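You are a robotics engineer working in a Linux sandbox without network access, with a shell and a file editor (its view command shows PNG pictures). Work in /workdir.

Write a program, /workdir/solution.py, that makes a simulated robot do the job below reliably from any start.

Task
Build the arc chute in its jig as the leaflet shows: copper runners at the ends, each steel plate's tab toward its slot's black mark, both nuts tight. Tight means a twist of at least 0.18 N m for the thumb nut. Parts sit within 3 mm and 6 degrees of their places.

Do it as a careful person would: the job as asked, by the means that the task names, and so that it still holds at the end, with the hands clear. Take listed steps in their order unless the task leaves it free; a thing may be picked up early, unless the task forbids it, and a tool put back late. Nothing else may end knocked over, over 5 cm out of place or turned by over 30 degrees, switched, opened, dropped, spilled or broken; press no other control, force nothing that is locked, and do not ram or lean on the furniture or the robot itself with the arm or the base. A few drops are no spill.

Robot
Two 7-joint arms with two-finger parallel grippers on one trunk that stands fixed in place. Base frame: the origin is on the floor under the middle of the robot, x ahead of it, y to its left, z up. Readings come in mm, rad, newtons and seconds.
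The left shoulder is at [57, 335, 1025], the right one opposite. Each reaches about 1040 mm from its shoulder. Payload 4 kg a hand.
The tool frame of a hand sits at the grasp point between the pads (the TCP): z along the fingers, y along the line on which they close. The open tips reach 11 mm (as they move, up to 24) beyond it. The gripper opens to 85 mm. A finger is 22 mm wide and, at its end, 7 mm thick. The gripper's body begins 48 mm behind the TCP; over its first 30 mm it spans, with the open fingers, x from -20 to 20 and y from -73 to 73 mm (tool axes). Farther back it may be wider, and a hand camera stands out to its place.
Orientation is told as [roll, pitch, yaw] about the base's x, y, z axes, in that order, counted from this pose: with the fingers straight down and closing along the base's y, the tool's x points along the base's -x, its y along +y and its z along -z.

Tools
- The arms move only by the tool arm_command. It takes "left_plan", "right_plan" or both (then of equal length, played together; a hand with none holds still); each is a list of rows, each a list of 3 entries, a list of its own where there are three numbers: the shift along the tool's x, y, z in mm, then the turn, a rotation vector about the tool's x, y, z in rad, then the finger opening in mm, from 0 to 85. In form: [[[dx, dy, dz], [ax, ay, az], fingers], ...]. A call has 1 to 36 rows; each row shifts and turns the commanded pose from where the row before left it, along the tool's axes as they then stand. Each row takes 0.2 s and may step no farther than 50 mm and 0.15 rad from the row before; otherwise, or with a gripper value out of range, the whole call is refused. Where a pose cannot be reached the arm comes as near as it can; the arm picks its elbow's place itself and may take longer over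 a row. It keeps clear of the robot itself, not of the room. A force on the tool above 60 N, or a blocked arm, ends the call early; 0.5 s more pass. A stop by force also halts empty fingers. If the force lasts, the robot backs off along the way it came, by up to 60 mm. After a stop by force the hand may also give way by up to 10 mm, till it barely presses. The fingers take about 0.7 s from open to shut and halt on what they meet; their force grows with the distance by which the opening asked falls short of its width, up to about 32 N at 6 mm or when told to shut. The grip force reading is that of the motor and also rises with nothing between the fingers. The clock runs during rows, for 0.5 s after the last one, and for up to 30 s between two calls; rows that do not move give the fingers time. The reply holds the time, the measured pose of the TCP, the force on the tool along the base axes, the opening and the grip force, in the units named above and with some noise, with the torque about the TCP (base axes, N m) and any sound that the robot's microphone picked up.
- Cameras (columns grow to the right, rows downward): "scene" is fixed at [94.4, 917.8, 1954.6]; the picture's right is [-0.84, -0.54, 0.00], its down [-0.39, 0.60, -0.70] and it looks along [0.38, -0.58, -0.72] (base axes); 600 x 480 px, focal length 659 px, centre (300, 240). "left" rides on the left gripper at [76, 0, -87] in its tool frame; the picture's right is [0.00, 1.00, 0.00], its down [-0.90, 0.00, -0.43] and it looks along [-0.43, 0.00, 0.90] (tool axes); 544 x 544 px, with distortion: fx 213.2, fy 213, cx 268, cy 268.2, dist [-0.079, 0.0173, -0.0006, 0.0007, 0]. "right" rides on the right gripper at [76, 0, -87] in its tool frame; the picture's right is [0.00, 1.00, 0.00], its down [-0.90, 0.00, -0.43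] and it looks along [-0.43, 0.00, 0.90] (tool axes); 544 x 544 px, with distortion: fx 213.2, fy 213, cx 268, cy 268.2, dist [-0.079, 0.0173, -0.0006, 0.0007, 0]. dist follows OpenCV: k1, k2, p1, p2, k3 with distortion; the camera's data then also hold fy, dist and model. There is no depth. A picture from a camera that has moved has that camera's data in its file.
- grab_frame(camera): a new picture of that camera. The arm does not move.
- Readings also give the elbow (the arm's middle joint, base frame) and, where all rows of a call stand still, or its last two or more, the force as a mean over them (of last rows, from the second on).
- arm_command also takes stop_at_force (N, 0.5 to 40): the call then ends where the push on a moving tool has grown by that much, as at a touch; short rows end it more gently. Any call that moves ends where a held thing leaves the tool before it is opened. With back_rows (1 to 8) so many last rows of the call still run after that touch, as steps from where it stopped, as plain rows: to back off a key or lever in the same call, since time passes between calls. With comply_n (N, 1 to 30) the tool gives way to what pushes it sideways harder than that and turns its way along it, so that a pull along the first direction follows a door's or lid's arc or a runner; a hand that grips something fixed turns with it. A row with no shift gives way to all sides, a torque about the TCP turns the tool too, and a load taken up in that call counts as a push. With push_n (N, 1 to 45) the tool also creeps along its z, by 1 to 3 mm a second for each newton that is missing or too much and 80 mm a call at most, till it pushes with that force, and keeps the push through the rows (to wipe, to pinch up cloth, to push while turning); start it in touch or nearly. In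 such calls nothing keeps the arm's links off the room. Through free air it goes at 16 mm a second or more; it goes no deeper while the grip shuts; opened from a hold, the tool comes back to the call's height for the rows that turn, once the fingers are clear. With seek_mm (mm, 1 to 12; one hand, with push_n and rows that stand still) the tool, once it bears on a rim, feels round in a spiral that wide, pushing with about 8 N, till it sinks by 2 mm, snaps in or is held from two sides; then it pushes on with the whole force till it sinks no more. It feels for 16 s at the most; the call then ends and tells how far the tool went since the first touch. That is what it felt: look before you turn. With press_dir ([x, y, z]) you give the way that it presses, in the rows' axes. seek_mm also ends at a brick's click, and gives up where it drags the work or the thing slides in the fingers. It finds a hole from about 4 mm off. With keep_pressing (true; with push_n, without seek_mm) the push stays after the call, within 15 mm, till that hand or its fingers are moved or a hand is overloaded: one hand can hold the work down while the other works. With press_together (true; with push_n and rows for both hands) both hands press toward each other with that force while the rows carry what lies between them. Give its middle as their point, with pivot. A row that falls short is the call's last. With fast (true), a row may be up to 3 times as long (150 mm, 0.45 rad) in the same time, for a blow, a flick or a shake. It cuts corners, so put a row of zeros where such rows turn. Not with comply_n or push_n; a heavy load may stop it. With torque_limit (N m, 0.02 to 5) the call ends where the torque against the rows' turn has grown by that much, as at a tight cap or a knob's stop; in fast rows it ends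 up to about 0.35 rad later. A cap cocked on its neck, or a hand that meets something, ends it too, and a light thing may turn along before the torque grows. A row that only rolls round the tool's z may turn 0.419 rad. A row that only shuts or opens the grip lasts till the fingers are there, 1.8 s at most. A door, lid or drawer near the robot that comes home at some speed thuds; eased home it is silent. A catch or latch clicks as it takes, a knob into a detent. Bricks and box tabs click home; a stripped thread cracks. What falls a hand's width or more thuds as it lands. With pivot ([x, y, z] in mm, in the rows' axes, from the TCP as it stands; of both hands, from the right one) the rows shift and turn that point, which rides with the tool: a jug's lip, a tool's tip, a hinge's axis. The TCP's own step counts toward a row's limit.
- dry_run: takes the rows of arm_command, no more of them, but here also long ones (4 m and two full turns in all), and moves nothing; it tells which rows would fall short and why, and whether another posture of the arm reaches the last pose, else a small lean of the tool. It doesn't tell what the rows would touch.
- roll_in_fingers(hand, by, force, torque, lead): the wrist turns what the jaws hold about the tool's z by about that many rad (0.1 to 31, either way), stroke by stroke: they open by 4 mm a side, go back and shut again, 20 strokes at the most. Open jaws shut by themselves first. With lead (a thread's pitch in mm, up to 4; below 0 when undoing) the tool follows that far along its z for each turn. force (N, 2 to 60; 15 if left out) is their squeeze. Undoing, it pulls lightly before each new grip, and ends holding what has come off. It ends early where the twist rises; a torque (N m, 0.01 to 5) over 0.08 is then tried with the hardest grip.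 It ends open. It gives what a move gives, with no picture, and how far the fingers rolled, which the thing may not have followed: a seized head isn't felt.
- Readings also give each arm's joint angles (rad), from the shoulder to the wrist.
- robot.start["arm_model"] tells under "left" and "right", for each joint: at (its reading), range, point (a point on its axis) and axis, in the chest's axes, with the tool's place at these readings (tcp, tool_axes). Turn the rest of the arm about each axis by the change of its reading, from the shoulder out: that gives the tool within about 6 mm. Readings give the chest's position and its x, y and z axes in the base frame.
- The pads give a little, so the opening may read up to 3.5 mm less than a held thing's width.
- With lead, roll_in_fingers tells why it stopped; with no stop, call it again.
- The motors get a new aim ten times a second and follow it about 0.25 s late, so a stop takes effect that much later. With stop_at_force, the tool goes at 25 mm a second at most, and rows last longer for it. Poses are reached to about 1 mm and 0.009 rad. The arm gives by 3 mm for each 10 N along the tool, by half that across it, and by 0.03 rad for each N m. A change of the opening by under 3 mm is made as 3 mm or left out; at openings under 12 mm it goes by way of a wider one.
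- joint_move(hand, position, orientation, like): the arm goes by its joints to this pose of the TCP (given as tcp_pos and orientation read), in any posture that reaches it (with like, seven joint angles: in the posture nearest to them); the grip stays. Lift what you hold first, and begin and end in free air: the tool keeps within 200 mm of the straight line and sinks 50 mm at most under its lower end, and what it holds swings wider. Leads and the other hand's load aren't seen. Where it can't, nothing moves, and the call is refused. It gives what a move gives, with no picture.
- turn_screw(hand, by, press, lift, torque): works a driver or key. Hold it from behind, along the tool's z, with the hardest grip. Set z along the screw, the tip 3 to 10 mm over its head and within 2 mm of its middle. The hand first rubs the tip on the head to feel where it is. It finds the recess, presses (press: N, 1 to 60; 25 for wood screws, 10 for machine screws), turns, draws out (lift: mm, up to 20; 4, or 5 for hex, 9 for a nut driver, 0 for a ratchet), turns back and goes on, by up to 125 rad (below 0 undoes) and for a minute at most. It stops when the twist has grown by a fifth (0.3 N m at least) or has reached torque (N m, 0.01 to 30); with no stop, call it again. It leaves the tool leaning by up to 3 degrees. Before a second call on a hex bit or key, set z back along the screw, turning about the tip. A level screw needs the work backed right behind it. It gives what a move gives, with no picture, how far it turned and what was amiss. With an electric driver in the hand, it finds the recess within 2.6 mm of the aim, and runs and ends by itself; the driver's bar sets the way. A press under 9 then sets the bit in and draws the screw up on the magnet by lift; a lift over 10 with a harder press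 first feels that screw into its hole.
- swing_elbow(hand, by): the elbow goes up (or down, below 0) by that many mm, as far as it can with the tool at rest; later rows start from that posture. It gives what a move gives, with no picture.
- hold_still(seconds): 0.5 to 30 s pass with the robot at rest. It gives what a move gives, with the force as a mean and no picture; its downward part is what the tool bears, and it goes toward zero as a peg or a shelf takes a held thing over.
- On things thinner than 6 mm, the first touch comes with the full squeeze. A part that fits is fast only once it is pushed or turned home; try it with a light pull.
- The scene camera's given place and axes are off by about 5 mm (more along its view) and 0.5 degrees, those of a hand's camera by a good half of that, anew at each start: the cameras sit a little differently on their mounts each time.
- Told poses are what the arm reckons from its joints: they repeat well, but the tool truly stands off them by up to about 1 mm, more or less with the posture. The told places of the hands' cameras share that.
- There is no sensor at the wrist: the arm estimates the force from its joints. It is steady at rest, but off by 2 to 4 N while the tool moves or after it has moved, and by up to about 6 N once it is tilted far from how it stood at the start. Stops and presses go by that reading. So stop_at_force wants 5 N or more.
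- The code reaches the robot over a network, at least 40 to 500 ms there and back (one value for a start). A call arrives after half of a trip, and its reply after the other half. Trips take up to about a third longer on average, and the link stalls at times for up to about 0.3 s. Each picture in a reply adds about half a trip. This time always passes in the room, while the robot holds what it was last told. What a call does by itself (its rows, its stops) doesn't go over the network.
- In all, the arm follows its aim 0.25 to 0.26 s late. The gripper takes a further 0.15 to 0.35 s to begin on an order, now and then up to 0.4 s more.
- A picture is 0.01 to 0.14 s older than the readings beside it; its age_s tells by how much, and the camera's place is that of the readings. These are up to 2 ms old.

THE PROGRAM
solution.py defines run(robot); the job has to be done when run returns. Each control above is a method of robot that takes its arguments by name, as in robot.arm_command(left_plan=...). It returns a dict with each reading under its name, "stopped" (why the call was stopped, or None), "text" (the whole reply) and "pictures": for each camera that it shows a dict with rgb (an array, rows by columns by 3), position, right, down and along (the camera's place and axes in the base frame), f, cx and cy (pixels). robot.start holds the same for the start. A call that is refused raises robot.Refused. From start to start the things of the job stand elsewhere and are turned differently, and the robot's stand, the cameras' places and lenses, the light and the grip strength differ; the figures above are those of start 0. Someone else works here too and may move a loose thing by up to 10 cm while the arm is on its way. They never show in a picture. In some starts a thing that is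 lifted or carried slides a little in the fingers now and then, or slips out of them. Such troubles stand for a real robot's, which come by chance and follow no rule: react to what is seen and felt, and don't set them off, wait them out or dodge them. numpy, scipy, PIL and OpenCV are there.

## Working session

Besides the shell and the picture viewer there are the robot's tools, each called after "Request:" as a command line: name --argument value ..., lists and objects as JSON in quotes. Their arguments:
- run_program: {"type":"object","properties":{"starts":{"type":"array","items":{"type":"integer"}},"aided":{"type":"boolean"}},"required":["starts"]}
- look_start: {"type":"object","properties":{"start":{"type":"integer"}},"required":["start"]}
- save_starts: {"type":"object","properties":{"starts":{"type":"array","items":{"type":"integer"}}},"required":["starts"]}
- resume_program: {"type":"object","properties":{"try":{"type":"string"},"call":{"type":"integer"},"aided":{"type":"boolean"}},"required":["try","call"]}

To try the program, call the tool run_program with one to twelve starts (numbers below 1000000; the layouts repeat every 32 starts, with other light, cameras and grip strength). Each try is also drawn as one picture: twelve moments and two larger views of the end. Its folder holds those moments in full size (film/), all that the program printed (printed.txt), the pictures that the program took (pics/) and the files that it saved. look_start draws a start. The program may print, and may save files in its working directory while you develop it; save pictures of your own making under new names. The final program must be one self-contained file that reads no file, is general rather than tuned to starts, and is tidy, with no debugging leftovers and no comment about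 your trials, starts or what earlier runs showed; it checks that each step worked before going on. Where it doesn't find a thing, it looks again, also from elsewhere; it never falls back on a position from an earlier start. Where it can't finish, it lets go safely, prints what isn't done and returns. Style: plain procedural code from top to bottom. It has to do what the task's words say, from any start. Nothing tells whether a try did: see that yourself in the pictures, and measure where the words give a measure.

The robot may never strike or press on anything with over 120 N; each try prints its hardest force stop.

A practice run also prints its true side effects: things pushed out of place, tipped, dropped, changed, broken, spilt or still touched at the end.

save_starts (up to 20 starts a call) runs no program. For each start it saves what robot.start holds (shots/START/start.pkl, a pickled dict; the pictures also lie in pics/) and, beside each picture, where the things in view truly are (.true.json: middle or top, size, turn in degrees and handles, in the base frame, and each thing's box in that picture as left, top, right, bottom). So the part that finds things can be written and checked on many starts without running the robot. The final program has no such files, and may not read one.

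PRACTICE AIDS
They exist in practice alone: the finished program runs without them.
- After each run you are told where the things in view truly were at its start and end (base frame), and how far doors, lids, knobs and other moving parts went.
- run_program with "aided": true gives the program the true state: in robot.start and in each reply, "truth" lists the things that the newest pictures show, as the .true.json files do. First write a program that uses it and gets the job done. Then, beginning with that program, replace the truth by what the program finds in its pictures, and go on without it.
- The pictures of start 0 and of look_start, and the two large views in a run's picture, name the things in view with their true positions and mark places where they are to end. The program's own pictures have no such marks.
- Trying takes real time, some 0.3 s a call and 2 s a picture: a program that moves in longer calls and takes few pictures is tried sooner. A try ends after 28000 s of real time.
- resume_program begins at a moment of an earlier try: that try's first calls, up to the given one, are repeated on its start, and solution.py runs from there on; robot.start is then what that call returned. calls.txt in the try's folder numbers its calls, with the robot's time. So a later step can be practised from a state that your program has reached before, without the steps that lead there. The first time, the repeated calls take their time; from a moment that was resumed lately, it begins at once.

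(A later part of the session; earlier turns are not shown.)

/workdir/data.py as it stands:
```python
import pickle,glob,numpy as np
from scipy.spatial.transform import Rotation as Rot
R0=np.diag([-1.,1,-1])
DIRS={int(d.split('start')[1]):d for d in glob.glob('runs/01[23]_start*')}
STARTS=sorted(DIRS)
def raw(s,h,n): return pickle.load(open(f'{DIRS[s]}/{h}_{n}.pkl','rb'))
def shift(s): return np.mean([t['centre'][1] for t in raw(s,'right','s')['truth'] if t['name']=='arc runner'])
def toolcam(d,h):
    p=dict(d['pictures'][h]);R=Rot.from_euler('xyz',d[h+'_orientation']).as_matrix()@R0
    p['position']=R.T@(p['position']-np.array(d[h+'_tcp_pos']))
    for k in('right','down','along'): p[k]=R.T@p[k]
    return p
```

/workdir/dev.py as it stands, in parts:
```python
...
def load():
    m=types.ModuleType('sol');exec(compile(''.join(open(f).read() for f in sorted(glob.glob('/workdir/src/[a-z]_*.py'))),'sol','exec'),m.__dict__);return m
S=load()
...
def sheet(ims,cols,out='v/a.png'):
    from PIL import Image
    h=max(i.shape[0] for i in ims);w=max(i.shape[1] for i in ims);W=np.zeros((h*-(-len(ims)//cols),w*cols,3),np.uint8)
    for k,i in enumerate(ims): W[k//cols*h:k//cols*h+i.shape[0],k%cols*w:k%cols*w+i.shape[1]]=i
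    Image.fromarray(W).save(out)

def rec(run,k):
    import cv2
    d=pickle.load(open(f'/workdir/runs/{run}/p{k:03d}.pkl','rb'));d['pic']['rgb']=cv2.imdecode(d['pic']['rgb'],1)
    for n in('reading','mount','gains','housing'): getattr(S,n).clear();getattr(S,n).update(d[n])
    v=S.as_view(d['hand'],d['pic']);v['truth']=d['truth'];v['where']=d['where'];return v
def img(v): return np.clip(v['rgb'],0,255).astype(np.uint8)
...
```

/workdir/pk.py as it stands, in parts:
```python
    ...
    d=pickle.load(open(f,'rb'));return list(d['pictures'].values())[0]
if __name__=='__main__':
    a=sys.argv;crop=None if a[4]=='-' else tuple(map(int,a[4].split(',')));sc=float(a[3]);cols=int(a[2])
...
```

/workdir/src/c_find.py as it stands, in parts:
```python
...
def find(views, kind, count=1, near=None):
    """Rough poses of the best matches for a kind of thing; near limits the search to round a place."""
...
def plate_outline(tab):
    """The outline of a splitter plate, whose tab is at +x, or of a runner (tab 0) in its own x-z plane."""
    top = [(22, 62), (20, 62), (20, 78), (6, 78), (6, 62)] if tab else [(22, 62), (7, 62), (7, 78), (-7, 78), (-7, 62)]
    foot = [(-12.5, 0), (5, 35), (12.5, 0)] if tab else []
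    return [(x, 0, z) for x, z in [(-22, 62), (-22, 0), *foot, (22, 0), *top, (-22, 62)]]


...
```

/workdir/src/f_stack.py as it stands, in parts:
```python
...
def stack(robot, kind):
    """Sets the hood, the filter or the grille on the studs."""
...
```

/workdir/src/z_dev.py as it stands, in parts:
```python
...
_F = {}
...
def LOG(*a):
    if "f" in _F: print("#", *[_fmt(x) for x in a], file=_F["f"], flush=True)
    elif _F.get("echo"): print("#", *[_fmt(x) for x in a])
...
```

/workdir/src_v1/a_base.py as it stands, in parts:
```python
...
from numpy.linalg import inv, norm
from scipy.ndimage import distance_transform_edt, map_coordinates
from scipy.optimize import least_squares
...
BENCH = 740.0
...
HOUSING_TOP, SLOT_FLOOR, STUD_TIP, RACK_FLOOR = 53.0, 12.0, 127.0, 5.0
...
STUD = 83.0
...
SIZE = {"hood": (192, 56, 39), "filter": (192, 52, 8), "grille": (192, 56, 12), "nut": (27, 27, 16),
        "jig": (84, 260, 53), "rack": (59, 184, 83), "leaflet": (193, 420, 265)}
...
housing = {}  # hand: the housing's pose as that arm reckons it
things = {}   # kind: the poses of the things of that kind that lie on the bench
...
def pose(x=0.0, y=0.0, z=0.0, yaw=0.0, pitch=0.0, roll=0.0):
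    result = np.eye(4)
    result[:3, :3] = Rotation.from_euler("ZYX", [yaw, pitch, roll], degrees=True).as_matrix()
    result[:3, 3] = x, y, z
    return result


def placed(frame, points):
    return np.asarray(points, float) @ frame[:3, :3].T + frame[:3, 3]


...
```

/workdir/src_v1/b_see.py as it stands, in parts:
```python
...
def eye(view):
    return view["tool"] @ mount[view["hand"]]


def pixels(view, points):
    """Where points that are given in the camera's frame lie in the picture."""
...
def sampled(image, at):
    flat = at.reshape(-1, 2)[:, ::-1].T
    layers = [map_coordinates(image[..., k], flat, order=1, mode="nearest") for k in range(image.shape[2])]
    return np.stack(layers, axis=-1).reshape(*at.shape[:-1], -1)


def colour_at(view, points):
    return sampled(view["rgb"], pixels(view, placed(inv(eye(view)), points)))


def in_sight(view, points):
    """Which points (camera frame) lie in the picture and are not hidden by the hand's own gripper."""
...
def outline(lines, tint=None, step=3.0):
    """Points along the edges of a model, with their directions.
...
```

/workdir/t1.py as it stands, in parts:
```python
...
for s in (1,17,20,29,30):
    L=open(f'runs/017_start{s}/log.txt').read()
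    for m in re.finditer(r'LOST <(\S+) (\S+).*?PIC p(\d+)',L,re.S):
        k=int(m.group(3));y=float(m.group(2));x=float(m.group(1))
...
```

Request:
run_program --starts '[1,2,8,12,16,26,27]' --aided true

```text
start 1: the program ran to its end; ended at 380 s after 170 calls; force stops 0; side effects: none; picture: runs/021_start1/film.png
truly, at the start (base frame, mm): arc runner middle [750.0, 395.0, 784.0], turned -90.0 degrees; splitter plate middle [750.0, 373.0, 784.0], turned -90.0 degrees; splitter plate middle [750.0, 351.0, 784.0], turned -90.0 degrees; splitter plate middle [750.0, 331.0, 784.0], turned -90.0 degrees; splitter plate middle [750.0, 309.0, 784.0], turned -90.0 degrees; splitter plate middle [750.0, 287.0, 784.0], turned -90.0 degrees; splitter plate middle [750.0, 265.0, 784.0], turned -90.0 degrees; splitter plate middle [750.0, -163.0, 784.0], turned -90.0 degrees; splitter plate middle [750.0, -185.0, 784.0], turned -90.0 degrees; splitter plate middle [750.0, -207.0, 784.0], turned -90.0 degrees; splitter plate middle [750.0, -231.0, 784.0], turned -90.0 degrees; splitter plate middle [750.0, -251.0, 784.0], turned -90.0 degrees; splitter plate middle [750.0, -275.0, 784.0], turned -90.0 degrees; arc runner middle [750.0, -295.0, 784.0], turned -90.0 degrees; chute hood middle [603.0, 260.0, 759.0], turned 65.0 degrees; flame filter middle [624.0, -269.0, 744.0], turned -90.0 degrees
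truly, at the end (base frame, mm): splitter plate middle [750.0, 331.0, 784.0], turned -90.0 degrees; splitter plate middle [586.0, 304.0, 785.0], turned -115.0 degrees; splitter plate middle [699.0, 247.0, 745.0], turned 12.0 degrees; splitter plate middle [726.0, 104.0, 791.0], turned 90.0 degrees; splitter plate middle [657.0, -5.0, 741.0], turned -44.0 degrees; splitter plate middle [725.0, 4.0, 791.0], turned -90.0 degrees; splitter plate middle [725.0, 15.0, 791.0], turned -90.0 degrees; splitter plate middle [676.0, -276.0, 741.0], turned -48.0 degrees; splitter plate middle [792.0, -203.0, 752.0], turned 0.0 degrees; splitter plate middle [750.0, -275.0, 784.0], turned -90.0 degrees; arc runner middle [750.0, -295.0, 784.0], turned -90.0 degrees; chute hood middle [603.0, 260.0, 759.0], turned 65.0 degrees; flame filter middle [624.0, -270.0, 744.0], turned -90.0 degrees; vent grille middle [562.0, 17.0, 746.0], turned 110.0 degrees; thumb nut middle [596.0, 443.0, 748.0], turned 8.0 degrees; thumb nut middle [520.0, -323.0, 748.0], turned 80.0 degrees

start 2: the program ran to its end; ended at 484 s after 208 calls; force stops 0; side effects: none; picture: runs/021_start2/film.png
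truly, at the start (base frame, mm): arc runner middle [750.0, 345.0, 784.0], turned -90.0 degrees; splitter plate middle [750.0, 323.0, 784.0], turned -90.0 degrees; splitter plate middle [750.0, 301.0, 784.0], turned -90.0 degrees; splitter plate middle [750.0, 281.0, 784.0], turned -90.0 degrees; splitter plate middle [750.0, 259.0, 784.0], turned -90.0 degrees; splitter plate middle [750.0, 237.0, 784.0], turned -90.0 degrees; splitter plate middle [750.0, 215.0, 784.0], turned -90.0 degrees; splitter plate middle [750.0, -213.0, 784.0], turned -90.0 degrees; splitter plate middle [750.0, -235.0, 784.0], turned -90.0 degrees; splitter plate middle [750.0, -257.0, 784.0], turned -90.0 degrees; splitter plate middle [750.0, -281.0, 784.0], turned -90.0 degrees; splitter plate middle [750.0, -301.0, 784.0], turned -90.0 degrees; splitter plate middle [750.0, -325.0, 784.0], turned -90.0 degrees; arc runner middle [750.0, -345.0, 784.0], turned -90.0 degrees; chute hood middle [670.0, 531.0, 759.0], turned 157.0 degrees; flame filter middle [608.0, -116.0, 744.0], turned -112.0 degrees
truly, at the end (base frame, mm): splitter plate middle [750.0, 323.0, 784.0], turned -90.0 degrees; splitter plate middle [661.0, 49.0, 746.0], turned 0.0 degrees; splitter plate middle [729.0, 260.0, 762.0], turned 10.0 degrees; splitter plate middle [725.0, 35.0, 791.0], turned 90.0 degrees; splitter plate middle [726.0, 45.0, 791.0], turned 90.0 degrees; splitter plate middle [726.0, 55.0, 791.0], turned 90.0 degrees; splitter plate middle [725.0, -55.0, 791.0], turned 90.0 degrees; splitter plate middle [725.0, -45.0, 791.0], turned -90.0 degrees; splitter plate middle [726.0, -35.0, 791.0], turned 90.0 degrees; splitter plate middle [740.0, -278.0, 784.0], turned -90.0 degrees; splitter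 plate middle [656.0, -133.0, 762.0], turned 0.0 degrees; splitter plate middle [750.0, -325.0, 784.0], turned -90.0 degrees; arc runner middle [750.0, -345.0, 784.0], turned -90.0 degrees; chute hood middle [670.0, 531.0, 759.0], turned 157.0 degrees; flame filter middle [608.0, -116.0, 744.0], turned -112.0 degrees; vent grille middle [586.0, 127.0, 746.0], turned 84.0 degrees

start 8: the program ran to its end; ended at 265 s after 100 calls; force stops 0; side effects: none; picture: runs/021_start8/film.png
truly, at the start (base frame, mm): arc runner middle [750.0, 345.0, 784.0], turned -90.0 degrees; splitter plate middle [750.0, 323.0, 784.0], turned -90.0 degrees; splitter plate middle [750.0, 301.0, 784.0], turned -90.0 degrees; splitter plate middle [750.0, 281.0, 784.0], turned -90.0 degrees; splitter plate middle [750.0, 259.0, 784.0], turned -90.0 degrees; splitter plate middle [750.0, 237.0, 784.0], turned -90.0 degrees; splitter plate middle [750.0, 215.0, 784.0], turned -90.0 degrees; splitter plate middle [750.0, -213.0, 784.0], turned -90.0 degrees; splitter plate middle [750.0, -235.0, 784.0], turned -90.0 degrees; splitter plate middle [750.0, -257.0, 784.0], turned -90.0 degrees; splitter plate middle [750.0, -281.0, 784.0], turned -90.0 degrees; splitter plate middle [750.0, -301.0, 784.0], turned -90.0 degrees; splitter plate middle [750.0, -325.0, 784.0], turned -90.0 degrees; arc runner middle [750.0, -345.0, 784.0], turned -90.0 degrees; chute hood middle [651.0, 320.0, 759.0], turned -72.0 degrees; flame filter middle [608.0, -430.0, 744.0], turned -52.0 degrees
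truly, at the end (base frame, mm): arc runner middle [750.0, 345.0, 784.0], turned -90.0 degrees; splitter plate middle [750.0, 323.0, 784.0], turned -90.0 degrees; splitter plate middle [750.0, 301.0, 784.0], turned -90.0 degrees; splitter plate middle [750.0, 281.0, 784.0], turned -90.0 degrees; splitter plate middle [750.0, 259.0, 784.0], turned -90.0 degrees; splitter plate middle [649.0, 147.0, 741.0], turned 55.0 degrees; splitter plate middle [802.0, 230.0, 753.0], turned -6.0 degrees; splitter plate middle [738.0, -214.0, 767.0], turned -90.0 degrees; splitter plate middle [793.0, -87.0, 741.0], turned 53.0 degrees; splitter plate middle [750.0, -260.0, 784.0], turned -90.0 degrees; splitter plate middle [750.0, -281.0, 784.0], turned -90.0 degrees; splitter plate middle [750.0, -301.0, 784.0], turned -90.0 degrees; splitter plate middle [750.0, -325.0, 784.0], turned -90.0 degrees; arc runner middle [750.0, -345.0, 784.0], turned -90.0 degrees; chute hood middle [651.0, 320.0, 759.0], turned -72.0 degrees; flame filter middle [608.0, -430.0, 744.0], turned -52.0 degrees

start 12: the program ran to its end; ended at 393 s after 166 calls; force stops 0; side effects: none; picture: runs/021_start12/film.png
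truly, at the start (base frame, mm): arc runner middle [750.0, 295.0, 784.0], turned -90.0 degrees; splitter plate middle [750.0, 273.0, 784.0], turned -90.0 degrees; splitter plate middle [750.0, 251.0, 784.0], turned -90.0 degrees; splitter plate middle [750.0, 231.0, 784.0], turned -90.0 degrees; splitter plate middle [750.0, 209.0, 784.0], turned -90.0 degrees; splitter plate middle [750.0, 187.0, 784.0], turned -90.0 degrees; splitter plate middle [750.0, 165.0, 784.0], turned -90.0 degrees; splitter plate middle [750.0, -263.0, 784.0], turned -90.0 degrees; splitter plate middle [750.0, -285.0, 784.0], turned -90.0 degrees; splitter plate middle [750.0, -307.0, 784.0], turned -90.0 degrees; splitter plate middle [750.0, -331.0, 784.0], turned -90.0 degrees; splitter plate middle [750.0, -351.0, 784.0], turned -90.0 degrees; splitter plate middle [750.0, -375.0, 784.0], turned -90.0 degrees; arc runner middle [750.0, -395.0, 784.0], turned -90.0 degrees; chute hood middle [610.0, 221.0, 759.0], turned 84.0 degrees; flame filter middle [592.0, -328.0, 744.0], turned 134.0 degrees
truly, at the end (base frame, mm): arc runner middle [750.0, 295.0, 784.0], turned -90.0 degrees; splitter plate middle [750.0, 272.0, 784.0], turned -90.0 degrees; splitter plate middle [668.0, 61.0, 753.0], turned -154.0 degrees; splitter plate middle [748.0, 228.0, 784.0], turned -90.0 degrees; splitter plate middle [725.0, -15.0, 791.0], turned -90.0 degrees; splitter plate middle [725.0, -6.0, 791.0], turned 90.0 degrees; splitter plate middle [725.0, 4.0, 791.0], turned 90.0 degrees; splitter plate middle [725.0, -105.0, 791.0], turned -90.0 degrees; splitter plate middle [661.0, -286.0, 762.0], turned -92.0 degrees; splitter plate middle [688.0, -215.0, 741.0], turned 151.0 degrees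; splitter plate middle [750.0, -331.0, 784.0], turned -90.0 degrees; splitter plate middle [750.0, -351.0, 784.0], turned -90.0 degrees; splitter plate middle [750.0, -375.0, 784.0], turned -90.0 degrees; arc runner middle [750.0, -395.0, 784.0], turned -90.0 degrees; chute hood middle [610.0, 221.0, 759.0], turned 84.0 degrees; flame filter middle [592.0, -328.0, 744.0], turned 134.0 degrees

start 16: the program ran to its end; ended at 132 s after 52 calls; force stops 0; side effects: none; picture: runs/021_start16/film.png
truly, at the start (base frame, mm): arc runner middle [750.0, 295.0, 784.0], turned -90.0 degrees; splitter plate middle [750.0, 273.0, 784.0], turned -90.0 degrees; splitter plate middle [750.0, 251.0, 784.0], turned -90.0 degrees; splitter plate middle [750.0, 231.0, 784.0], turned -90.0 degrees; splitter plate middle [750.0, 209.0, 784.0], turned -90.0 degrees; splitter plate middle [750.0, 187.0, 784.0], turned -90.0 degrees; splitter plate middle [750.0, 165.0, 784.0], turned -90.0 degrees; splitter plate middle [750.0, -263.0, 784.0], turned -90.0 degrees; splitter plate middle [750.0, -285.0, 784.0], turned -90.0 degrees; splitter plate middle [750.0, -307.0, 784.0], turned -90.0 degrees; splitter plate middle [750.0, -331.0, 784.0], turned -90.0 degrees; splitter plate middle [750.0, -351.0, 784.0], turned -90.0 degrees; splitter plate middle [750.0, -375.0, 784.0], turned -90.0 degrees; arc runner middle [750.0, -395.0, 784.0], turned -90.0 degrees; chute hood middle [586.0, 170.0, 759.0], turned 172.0 degrees; flame filter middle [558.0, -386.0, 744.0], turned -111.0 degrees
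truly, at the end (base frame, mm): arc runner middle [750.0, 295.0, 784.0], turned -90.0 degrees; splitter plate middle [750.0, 273.0, 784.0], turned -90.0 degrees; splitter plate middle [750.0, 251.0, 784.0], turned -90.0 degrees; splitter plate middle [750.0, 231.0, 784.0], turned -90.0 degrees; splitter plate middle [750.0, 209.0, 784.0], turned -90.0 degrees; splitter plate middle [650.0, -39.0, 749.0], turned 172.0 degrees; splitter plate middle [821.0, 215.0, 744.0], turned 13.0 degrees; splitter plate middle [750.0, -263.0, 784.0], turned -90.0 degrees; splitter plate middle [750.0, -285.0, 784.0], turned -90.0 degrees; splitter plate middle [750.0, -307.0, 784.0], turned -90.0 degrees; splitter plate middle [750.0, -331.0, 784.0], turned -90.0 degrees; splitter plate middle [750.0, -351.0, 784.0], turned -90.0 degrees; splitter plate middle [750.0, -375.0, 784.0], turned -90.0 degrees; arc runner middle [750.0, -395.0, 784.0], turned -90.0 degrees; chute hood middle [586.0, 170.0, 759.0], turned 172.0 degrees; flame filter middle [558.0, -386.0, 744.0], turned -111.0 degrees
(f"the {hand} arm fell short of its aim")
<run_path>.Unfinished: the left arm fell short of its aim

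start 26: the program ran to its end; ended at 404 s after 167 calls; force stops 0; side effects: none; picture: runs/021_start26/film.png
truly, at the start (base frame, mm): arc runner middle [750.0, 345.0, 784.0], turned -90.0 degrees; splitter plate middle [750.0, 323.0, 784.0], turned -90.0 degrees; splitter plate middle [750.0, 301.0, 784.0], turned -90.0 degrees; splitter plate middle [750.0, 281.0, 784.0], turned -90.0 degrees; splitter plate middle [750.0, 259.0, 784.0], turned -90.0 degrees; splitter plate middle [750.0, 237.0, 784.0], turned -90.0 degrees; splitter plate middle [750.0, 215.0, 784.0], turned -90.0 degrees; splitter plate middle [750.0, -213.0, 784.0], turned -90.0 degrees; splitter plate middle [750.0, -235.0, 784.0], turned -90.0 degrees; splitter plate middle [750.0, -257.0, 784.0], turned -90.0 degrees; splitter plate middle [750.0, -281.0, 784.0], turned -90.0 degrees; splitter plate middle [750.0, -301.0, 784.0], turned -90.0 degrees; splitter plate middle [750.0, -325.0, 784.0], turned -90.0 degrees; arc runner middle [750.0, -345.0, 784.0], turned -90.0 degrees; chute hood middle [549.0, 235.0, 759.0], turned 101.0 degrees; flame filter middle [600.0, -201.0, 744.0], turned 25.0 degrees
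truly, at the end (base frame, mm): arc runner middle [750.0, 345.0, 784.0], turned -90.0 degrees; splitter plate middle [750.0, 323.0, 784.0], turned -90.0 degrees; splitter plate middle [750.0, 303.0, 784.0], turned -90.0 degrees; splitter plate middle [630.0, -32.0, 741.0], turned -67.0 degrees; splitter plate middle [892.0, 256.0, 762.0], turned -91.0 degrees; splitter plate middle [725.0, 44.0, 791.0], turned -90.0 degrees; splitter plate middle [725.0, 54.0, 791.0], turned -90.0 degrees; splitter plate middle [725.0, -56.0, 791.0], turned 90.0 degrees; splitter plate middle [726.0, -46.0, 791.0], turned 90.0 degrees; splitter plate middle [705.0, -258.0, 766.0], turned -91.0 degrees; splitter plate middle [622.0, -154.0, 748.0], turned 115.0 degrees; splitter plate middle [750.0, -301.0, 784.0], turned -90.0 degrees; splitter plate middle [750.0, -325.0, 784.0], turned -90.0 degrees; arc runner middle [750.0, -345.0, 784.0], turned -90.0 degrees; chute hood middle [549.0, 235.0, 759.0], turned 101.0 degrees; flame filter middle [600.0, -201.0, 744.0], turned 25.0 degrees

start 27: the program ran to its end; ended at 142 s after 51 calls; force stops 0; side effects: none; picture: runs/021_start27/film.png
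truly, at the start (base frame, mm): arc runner middle [750.0, 295.0, 784.0], turned -90.0 degrees; splitter plate middle [750.0, 273.0, 784.0], turned -90.0 degrees; splitter plate middle [750.0, 251.0, 784.0], turned -90.0 degrees; splitter plate middle [750.0, 231.0, 784.0], turned -90.0 degrees; splitter plate middle [750.0, 209.0, 784.0], turned -90.0 degrees; splitter plate middle [750.0, 187.0, 784.0], turned -90.0 degrees; splitter plate middle [750.0, 165.0, 784.0], turned -90.0 degrees; splitter plate middle [750.0, -263.0, 784.0], turned -90.0 degrees; splitter plate middle [750.0, -285.0, 784.0], turned -90.0 degrees; splitter plate middle [750.0, -307.0, 784.0], turned -90.0 degrees; splitter plate middle [750.0, -331.0, 784.0], turned -90.0 degrees; splitter plate middle [750.0, -351.0, 784.0], turned -90.0 degrees; splitter plate middle [750.0, -375.0, 784.0], turned -90.0 degrees; arc runner middle [750.0, -395.0, 784.0], turned -90.0 degrees; chute hood middle [601.0, 138.0, 759.0], turned -97.0 degrees; flame filter middle [579.0, -428.0, 744.0], turned 130.0 degrees
truly, at the end (base frame, mm): arc runner middle [750.0, 295.0, 784.0], turned -90.0 degrees; splitter plate middle [750.0, 273.0, 784.0], turned -90.0 degrees; splitter plate middle [750.0, 251.0, 784.0], turned -90.0 degrees; splitter plate middle [750.0, 231.0, 784.0], turned -90.0 degrees; splitter plate middle [750.0, 209.0, 784.0], turned -90.0 degrees; splitter plate middle [639.0, -36.0, 752.0], turned -58.0 degrees; splitter plate middle [659.0, 167.0, 769.0], turned -91.0 degrees; splitter plate middle [750.0, -263.0, 784.0], turned -90.0 degrees; splitter plate middle [750.0, -285.0, 784.0], turned -90.0 degrees; splitter plate middle [750.0, -307.0, 784.0], turned -90.0 degrees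; splitter plate middle [750.0, -331.0, 784.0], turned -90.0 degrees; splitter plate middle [750.0, -351.0, 784.0], turned -90.0 degrees; splitter plate middle [750.0, -375.0, 784.0], turned -90.0 degrees; arc runner middle [750.0, -395.0, 784.0], turned -90.0 degrees; chute hood middle [601.0, 138.0, 759.0], turned -97.0 degrees; flame filter middle [579.0, -428.0, 744.0], turned 130.0 degrees
(f"the {hand} arm fell short of its aim")
<run_path>.Unfinished: the left arm fell short of its aim
```

```bash
cd /workdir; cat > cases.py <<'E'
from dev import *
import cv2,re,glob
def cases():
    out=[]
    for d in sorted(glob.glob('runs/02[01]_start*')):
        L=open(d+'/log.txt').read().split('\n'); run=d[5:]; known=[]
        for i,l in enumerate(L):
            if l.startswith('# LOST'):
                ks=[int(m.group(1)) for m in (re.search(r'PIC p(\d+)',x) for x in L[i:]) if m][:5]
                if len(ks)<5: continue
                ts={tuple(t['centre']):t for k in ks for t in pickle.load(open(f'{d}/p{k:03d}.pkl','rb'))['truth'] if t['size'][0]==2}
                at=np.array([float(x) for x in l.split('<')[1].split()[:2]])
                new=[t for t in ts.values() if (t['tilt']>4 or abs(t['centre'][0]-750)>1.5) and t['centre'][2]!=791 and all(np.linalg.norm(np.subtract(t['centre'],q))>12 for q in known)]
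                if not new: new=[t for t in ts.values() if t['centre'][2]==784]
                t=min(new,key=lambda t:np.linalg.norm(t['centre'][:2]-at))
                out.append(dict(run=run,ks=ks,t=t,at=at,others=[q for q in ts.values() if q is not t])); known.append(t['centre'])
    return out
C=cases()
def crop(v,c,half=45,sc=2.5,im=None):
    a=S.pixels(v,S.placed(np.linalg.inv(S.eye(v)),c)); x,y=[int(np.clip(k-half,0,544-2*half)) for k in a]
    return cv2.resize(img(v)[y:y+2*half,x:x+2*half],None,fx=sc,fy=sc,interpolation=cv2.INTER_CUBIC),(x,y)
if __name__=='__main__':
    ims=[]
    for n,c in enumerate(C):
        for k in (c['ks'][0],c['ks'][2]):
            im=crop(rec(c['run'],k),c['t']['centre'],42,2.2)[0]; cv2.putText(im,f"{n} t{c['t']['tilt']}",(2,14),0,.5,(255,255,0),1); ims.append(im)
    sheet(ims,8); print(len(C))
E
python3 cases.py; tail -22 runs/021_start16/log.txt | grep -v "^ " | head -5 | cut -c1-140
```

```text
28
<run_path>.Lost

During handling of the above exception, another exception occurred:

Traceback (most recent call last):
```

View /workdir/v/a.png

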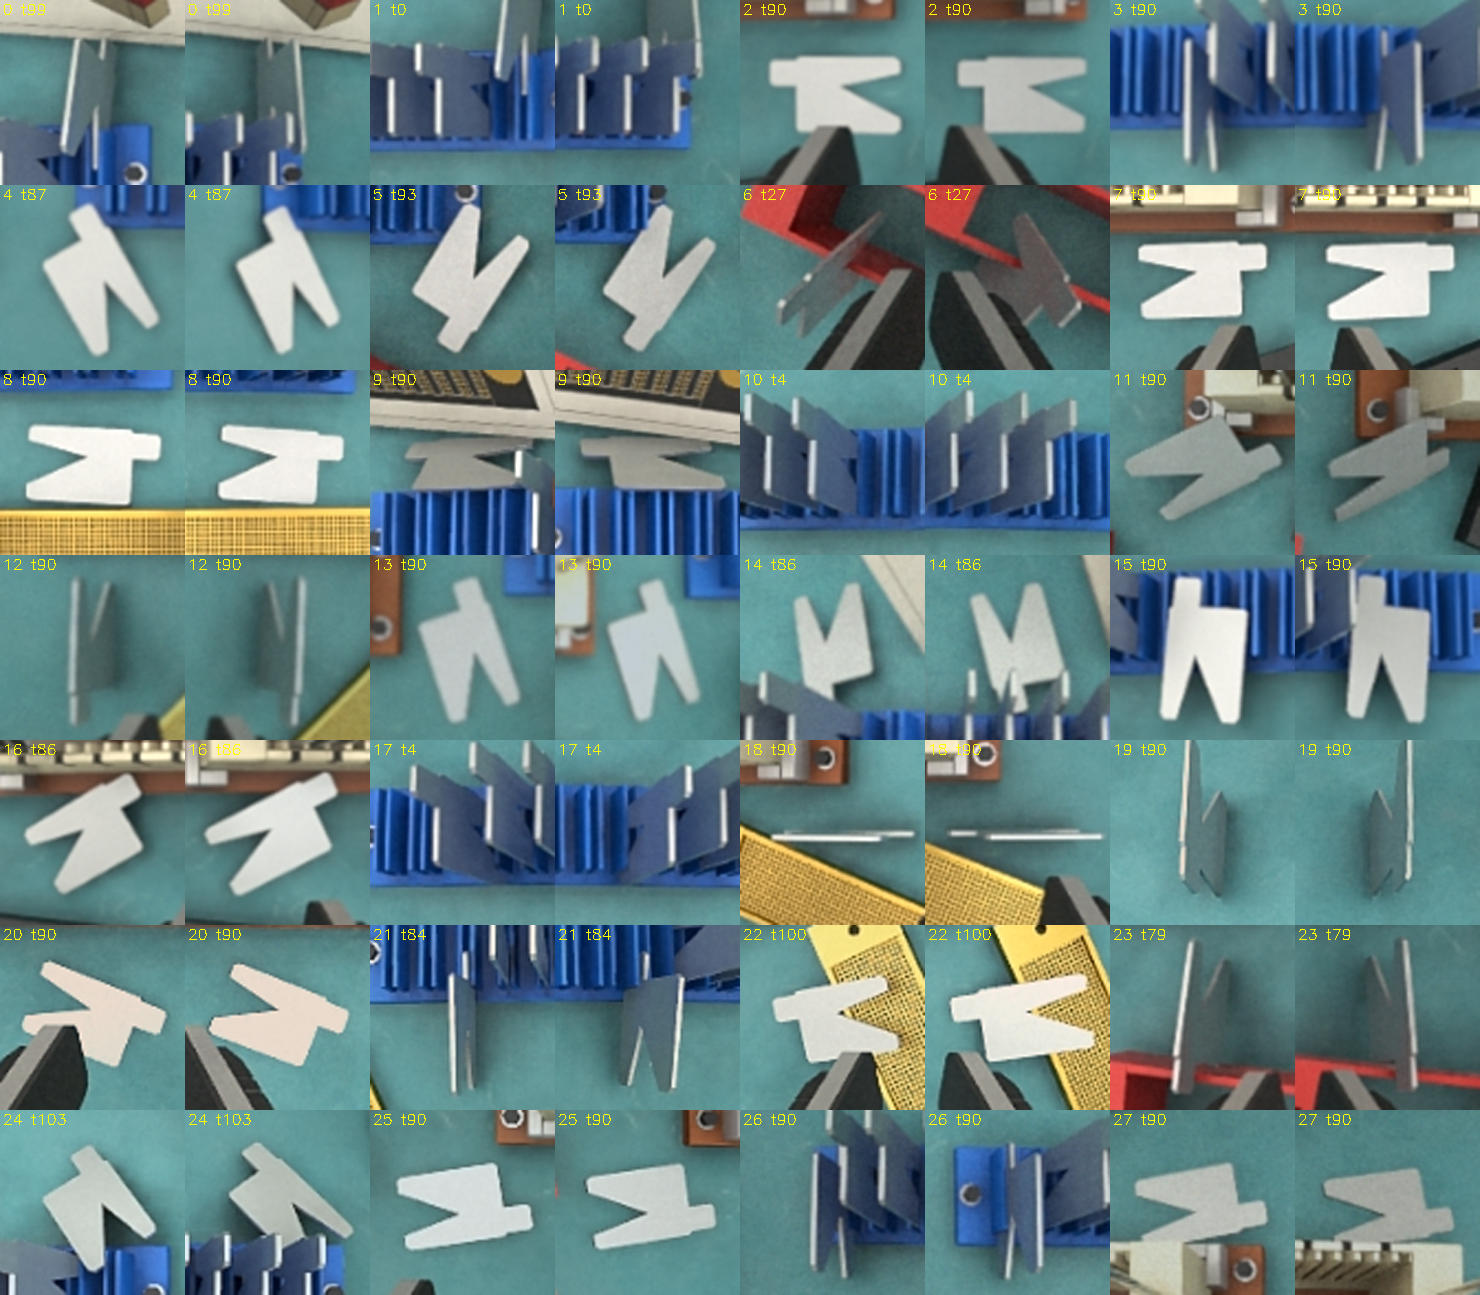

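```bash
cd /workdir; cat > src/ea_lost.py <<'E'
# ---------------------------------------------------------------- finding a fallen plate

def lustre(views, points, tab):
    """How much these points look like lit steel, or copper for a runner, in all views but one."""
    levels = []
    for view in views:
        if tab not in view:
            red, green, blue = np.moveaxis(view["rgb"], 2, 0)
            view[tab] = view["rgb"].min(axis=2) if tab else np.minimum(red - 0.5 * abs(red - 1.5 * green), 3 * blue)
        local = placed(inv(eye(view)), points)
        level = map_coordinates(view[tab], pixels(view, local).reshape(-1, 2)[:, ::-1].T, order=1).reshape(local.shape[:-1])
        levels.append(np.where(in_sight(view, local), level, np.inf))
    levels = np.sort(levels, axis=0)
    return np.where(levels[2] < np.inf, levels[1], 0)


def likeness(frames, tab, level):
    """How well plates at these poses match the pictures: a face that looks up is bright, else the upper rims are."""
    rim, directions, _ = outline([plate_outline(tab)], step=7.0)
    turns = frames[:, :3, :3].transpose(0, 2, 1)
    points, outward = rim @ turns + frames[:, None, :3, 3], np.cross(directions, (0, -1, 0)) @ turns
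    normal = frames[:, None, :3, 1]
    lying = abs(normal[..., 2:]) > 0.6
    inner = level(points - 2 * outward * lying)
    outer = np.maximum(*(level(points + np.where(lying, 2.5 * outward, side * normal)) for side in (3.5, -3.5)))
    weight = np.where(lying[..., 0], 1, np.clip((outward[..., 2] - 0.55) / 0.3, 0, 1) * (rim[:, 2] > 0.5 * abs(rim[:, 0]) + 30) | 0)
    return (weight * np.tanh((inner - outer) / 50)).sum(axis=1) / (weight.sum(axis=1) + 1)
E
python3 - <<'E'
import os; os.rename('src/ea_lost.py','/tmp/ea.py')
from cases import *
import re
v=rec('017_start1',12)
for k in (12,13,14,15):
    v=rec('017_start1',k); print(k,v['where'],v['hand'],S.colour_at(v,np.array([[753,-110,742.],[760,-110,742],[745,-115,742],[690,-50,752],[750,395,823],[750,-160,745]])).round().tolist())
E
```

```text
12 fit_plates right [[280.0, 173.0, 99.0], [277.0, 170.0, 95.0], [282.0, 175.0, 101.0], [51.0, 48.0, 44.0], [203.0, 173.0, 145.0], [21.0, 61.0, 122.0]]
13 fit_plates left [[239.0, 227.0, 193.0], [249.0, 235.0, 203.0], [243.0, 223.0, 188.0], [203.0, 200.0, 190.0], [105.0, 148.0, 147.0], [23.0, 45.0, 79.0]]
14 fit_plates>survey left [[154.0, 87.0, 48.0], [164.0, 95.0, 51.0], [147.0, 84.0, 47.0], [108.0, 106.0, 99.0], [149.0, 148.0, 130.0], [21.0, 61.0, 117.0]]
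15 fit_plates>survey right [[251.0, 145.0, 77.0], [245.0, 141.0, 75.0], [254.0, 147.0, 77.0], [126.0, 125.0, 118.0], [114.0, 164.0, 168.0], [42.0, 58.0, 86.0]]
```

```bash
cd /workdir; cat > src/ea_lost.py <<'E'
# ---------------------------------------------------------------- finding a fallen plate

def lustre(views, tab):
    """A function that tells how much points look like lit steel, or copper for a runner, in all views but one."""
    images = []
    for view in views:
        red, green, blue = np.moveaxis(view["rgb"], 2, 0)
        copper = red - 1.5 * (abs(green - 0.6 * red) + abs(blue - 0.36 * red))
        images.append((view["rgb"].min(axis=2) if tab else np.maximum(copper, 0))[..., None])

    def level(points):
        levels = []
        for view, image in zip(views, images):
            local = placed(inv(eye(view)), points)
            levels.append(np.where(in_sight(view, local), sampled(image, pixels(view, local))[..., 0], np.inf))
        levels = np.sort(levels, axis=0)
        return np.where(levels[2] < np.inf, levels[1], 0)

    return level


def likeness(turns, middles, tab, level):
    """How well plates at these poses match: a face that looks up is bright, or else the upper rims are."""
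    rim, directions, _ = outline([plate_outline(tab)], step=7.0)
    axes = turns.as_matrix().transpose(0, 2, 1)
    points, outward = (rim - PLATE_MIDDLE) @ axes + middles[:, None], np.cross(directions, (0, -1, 0)) @ axes
    normal = axes[:, None, 1]
    lying = abs(normal[..., 2:]) > 0.6
    inner = level(points - 2 * outward * lying)
    outer = np.maximum(*(level(points + np.where(lying, 2.5 * outward, side * normal)) for side in (3.5, -3.5)))
    notch = (abs(rim[:, 0]) < 12.5) & (rim[:, 2] < 36)
    weight = np.where(lying[..., 0], 1, np.clip((outward[..., 2] - 0.55) / 0.3, 0, 1) * ~notch)
    lowest = points[..., 2].min(axis=1) - BENCH
    match = (weight * np.tanh((inner - outer) / 50)).sum(axis=1) / (weight.sum(axis=1) + 1.5)
    return match - 0.002 * lowest + 0.05 * np.minimum(lowest, 0)


def climb(turns, middles, tab, level, steps, dice):
    """Improves these poses by random trials, dropping the worse ones on the way."""
    for step, keep in steps:
        count, trials = len(middles), 40
        scale = step * dice.random((count * trials, 1)) * (np.arange(count * trials) % trials > 0)[:, None]
        origin = np.repeat(np.arange(count), trials)
        turns = Rotation.from_rotvec(dice.normal(size=(len(origin), 3)) * scale / 30) * turns[origin]
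        middles = middles[origin] + dice.normal(size=(len(origin), 3)) * scale
        scores = likeness(turns, middles, tab, level).reshape(count, trials)
        best = (np.arange(count) * trials + scores.argmax(axis=1))[np.argsort(-scores.max(axis=1))[:keep]]
        turns, middles = turns[best], middles[best]
    return turns, middles, scores.max()


def locate_plate(views, tab, near, others):
    """The pose of a loose plate round a place, and how well it matches; the other plates stand at known poses."""
    level, dice = lustre(views, tab), np.random.default_rng(0)
    corner = np.array([near[0] - 190, near[1] - 180, BENCH + 2])
    cells = corner + 2 * np.moveaxis(np.indices((190, 180, 54)), 0, -1)
    volume = np.stack([level(layer) for layer in cells])
    free = clearances(cells, solids(("housing", "leaflet"), others)) > 3
    seeds = cells[free & (volume - uniform_filter(volume, 5) > 20)]
    volume = np.pad(volume * free, 1)

    def coarse(points):
        index = np.clip(np.rint((points - corner) / 2).astype(int) + 1, 0, np.array(volume.shape) - 1)
        return volume[index[..., 0], index[..., 1], index[..., 2]]

    if len(seeds) == 0:
        return None, 0
    rim, found = outline([plate_outline(tab)])[0], []
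    for roll, roll_spread, spin, spin_spread in ((90, 12, 0, 180), (90, 35, 0, 180), (0, 5, 90, 8), (0, 3, 0, 3), (0, 25, 0, 180)):
        count = 40000
        angles = np.column_stack([dice.uniform(0, 360, count), dice.normal(roll, roll_spread, count),
                                  dice.normal(spin, spin_spread, count) * dice.choice([1, -1], count)])
        turns = Rotation.from_euler("ZXY", angles, degrees=True)
        spots = turns.apply(dice.choice(rim, count) - PLATE_MIDDLE)
        for _ in range(6 * (roll == 0)):
            rival = turns.apply(dice.choice(rim, count) - PLATE_MIDDLE)
            spots = np.where(rival[:, 2:] > spots[:, 2:], rival, spots)
        middles = dice.choice(seeds, count) - spots
        best = np.argsort(-likeness(turns, middles, tab, coarse))[:150]
        turns, middles, _ = climb(turns[best], middles[best], tab, coarse, [(6, 150), (5, 100), (4, 60), (3, 30), (3, 20), (2, 8)], dice)
        turns, middles, score = climb(turns, middles, tab, level, [(2, 8), (2, 6), (1.5, 4)] + [(1, 3)] * 8, dice)
        frame = pose(*middles[0], *turns[0].as_euler("ZYX", degrees=True)) @ pose(*-PLATE_MIDDLE)
        found.append((score, frame))
    LOG("located", [score for score, _ in found])  #dev
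    score, frame = max(found, key=lambda entry: entry[0])
    return frame, score


PLATE_MIDDLE = np.array([0, 0, 39.0])


def solids(wanted, plates):
    """Boxes, each as its underside's pose and its extents, round the things of these kinds and round these plates."""
    boxes = [(plate, (44, 2, 78)) for plate in plates]
    if "housing" in wanted:
        boxes.append((housing["left"], (56, 192, HOUSING_TOP)))
        boxes += [(housing["left"] @ pose(0, y), (5, 5, STUD_TIP)) for y in (STUD, -STUD)]
    for frame in things["leaflet"] * ("leaflet" in wanted):
        boxes.append((frame @ pose(-SIZE["leaflet"][0] / 2, pitch=27) @ pose(100), (200, 420, 300)))
    return boxes


def clearances(points, boxes):
    """How far these points are from the nearest box; negative inside one."""
    least = np.full(points.shape[:-1], np.inf)
    for frame, size in boxes:
        beyond = np.abs(placed(inv(frame @ pose(z=size[2] / 2)), points)) - np.array(size) / 2
        least = np.minimum(least, norm(np.maximum(beyond, 0), axis=-1) + np.minimum(beyond.max(axis=-1), 0))
    return least


E
sed -i 's/import distance_transform_edt, map_coordinates/import distance_transform_edt, map_coordinates, uniform_filter/' src/a_base.py
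cat > loc.py <<'E'
from cases import *
import time,multiprocessing as mp
S._F.pop('echo')
def one(n):
    c=C[n]; log=[]
    S.LOG=lambda *a: log.append(a)
    sv=[rec(c['run'],k) for k in (0,1)]
    vs=[rec(c['run'],k) for k in c['ks']]
    S.things['leaflet']=S.find(sv,'leaflet')
    others=[S.pose(*t['centre'][:2],t['centre'][2]-39) for t in c['others'] if t['tilt']<5]
    near=np.r_[(c['at'][0]+690)/2,c['at'][1]]
    t0=time.time(); f,sc=S.locate_plate(vs,1,near,others); t0=time.time()-t0
    mid=S.placed(f,(0,0,39)); errs=[(np.linalg.norm(mid-t['centre']),t) for t in [c['t']]+c['others']]; e,t=min(errs,key=lambda e:e[0])
    ims=[]
    for v in (vs[0],vs[2]):
        im,(x,y)=crop(v,mid,42,2.2)
        at=S.pixels(v,S.placed(np.linalg.inv(S.eye(v))@f,np.array(S.plate_outline(1))))
        cv2.polylines(im,[np.rint(((at-[x,y]+.5)*2.2-.5)*16).astype(np.int32)],True,(255,0,255),1,cv2.LINE_AA,4); cv2.putText(im,f"{n} {sc:.2f}",(2,14),0,.5,(255,255,0),1); ims.append(im)
    return f"{n} {t0:.0f}s sc {sc:.2f} err {(mid-t['centre']).round(1)} {'' if t is c['t'] else 'OTHER'} tilt {np.degrees(np.arccos(f[2,2])):.0f}/{t['tilt']} {np.round(log[-1][1],2)}",ims,f
if __name__=='__main__':
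    ns=[int(a) for a in sys.argv[1:]] or range(len(C))
    R=mp.Pool(8).map(one,ns)
    for r in R: print(r[0])
    sheet([i for r in R for i in r[1]],8); pickle.dump({n:r[2] for n,r in zip(ns,R)},open('/tmp/found.pkl','wb'))
E
nproc; OMP_NUM_THREADS=1 python3 loc.py
```

```text
2multiprocessing.pool.RemoteTraceback: 
"""
Traceback (most recent call last):
  File "/workdir/loc.py", line 12, in one
    t0=time.time(); f,sc=S.locate_plate(vs,1,near,others); t0=time.time()-t0
                         ^^^^^^^^^^^^^^
AttributeError: module 'sol' has no attribute 'locate_plate'. Did you mean: 'take_plate'?
"""

The above exception was the direct cause of the following exception:

Traceback (most recent call last):
  File "/workdir/loc.py", line 22, in <module>
    R=mp.Pool(8).map(one,ns)
AttributeError: module 'sol' has no attribute 'locate_plate'
```

```bash
cd /workdir; mv src/f_stack.py src/h_stack.py; mv src/ea_lost.py src/f_lost.py; sed -i 's/Pool(8)/Pool(2)/' loc.py; OMP_NUM_THREADS=1 python3 loc.py 2>&1 | tail -30
```

```text
0 6s sc 0.73 err [ -48.6 -132.1   40.5]  tilt 94/99 [0.4  0.5  0.73 0.72 0.69]
1 6s sc 0.79 err [ 0.6  0.1 -0.8]  tilt 0/0 [0.48 0.44 0.68 0.79 0.59]
2 6s sc 0.78 err [  14.4 -171.3   -2.8] OTHER tilt 90/99 [0.61 0.6  0.78 0.67 0.69]
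3 6s sc 0.78 err [-3.1 -1.2  0.4]  tilt 89/90 [0.62 0.62 0.78 0.67 0.62]
4 6s sc 0.72 err [-3.6 -1.3  1.5] OTHER tilt 87/90 [0.61 0.6  0.72 0.64 0.55]
5 6s sc 0.95 err [-0.1 -0.4  0.3]  tilt 96/93 [0.95 0.95 0.61 0.72 0.66]
6 6s sc 0.94 err [ 0.3 -0.8 -0.9] OTHER tilt 95/93 [0.94 0.94 0.5  0.43 0.59]
7 6s sc 0.96 err [-0.7  0.1  0.8]  tilt 88/90 [0.95 0.96 0.82 0.7  0.68]
8 6s sc 0.95 err [-0.6  0.2  1. ]  tilt 93/90 [0.95 0.95 0.79 0.54 0.79]
9 5s sc 0.95 err [-0.4  0.7  1.4] OTHER tilt 87/90 [0.95 0.95 0.79 0.26 0.68]
10 6s sc 0.65 err [ 4.7 -4.6 -0.6]  tilt 9/4 [0.28 0.43 0.43 0.65 0.5 ]
11 6s sc 0.72 err [-0.7  0.  -0.9] OTHER tilt 4/0 [0.41 0.5  0.52 0.72 0.53]
12 6s sc 0.78 err [2.7 1.2 0.9]  tilt 91/90 [0.46 0.52 0.78 0.58 0.63]
13 6s sc 0.67 err [ 9.1 -3.2  0.8] OTHER tilt 92/90 [0.59 0.59 0.67 0.48 0.63]
14 6s sc 0.63 err [ -50.9 -183.1   25.2] OTHER tilt 11/2 [0.62 0.62 0.51 0.63 0.56]
15 6s sc 0.92 err [ 1.1 -0.9 -1.4]  tilt 88/90 [0.92 0.92 0.59 0.59 0.6 ]
16 6s sc 0.94 err [0.1 0.1 0.5]  tilt 81/86 [0.94 0.94 0.82 0.71 0.76]
17 6s sc 0.72 err [-0.6 -0.5  0.2]  tilt 6/4 [0.32 0.43 0.48 0.72 0.53]
18 6s sc 0.71 err [0.  8.1 0.5]  tilt 90/90 [0.39 0.55 0.71 0.69 0.7 ]
19 6s sc 0.69 err [-230.1  -62.9  -11.2] OTHER tilt 122/2 [0.27 0.32 0.64 0.66 0.69]
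20 6s sc 0.95 err [0.2 0.7 1.7]  tilt 93/90 [0.95 0.94 0.65 0.52 0.58]
21 6s sc 0.94 err [-0.4  0.   2.6] OTHER tilt 88/90 [0.94 0.94 0.71 0.66 0.54]
22 6s sc 0.95 err [-0.   0.9  1.7] OTHER tilt 86/90 [0.95 0.95 0.66 0.61 0.51]
23 6s sc 0.85 err [ 1.2 -2.5 -0.6]  tilt 80/79 [0.51 0.38 0.85 0.75 0.52]
24 6s sc 0.74 err [ -47.9 -157.4   27.9] OTHER tilt 30/4 [0.62 0.62 0.67 0.73 0.74]
25 6s sc 0.65 err [  51.  -118.4   26.3]  tilt 92/90 [0.62 0.62 0.65 0.55 0.55]
26 5s sc 0.75 err [-5.1  0.6 -1.5]  tilt 95/90 [0.36 0.55 0.75 0.67 0.64]
27 5s sc 0.72 err [ 67.3 -13.2  23. ]  tilt 92/90 [0.49 0.49 0.71 0.63 0.72]
```

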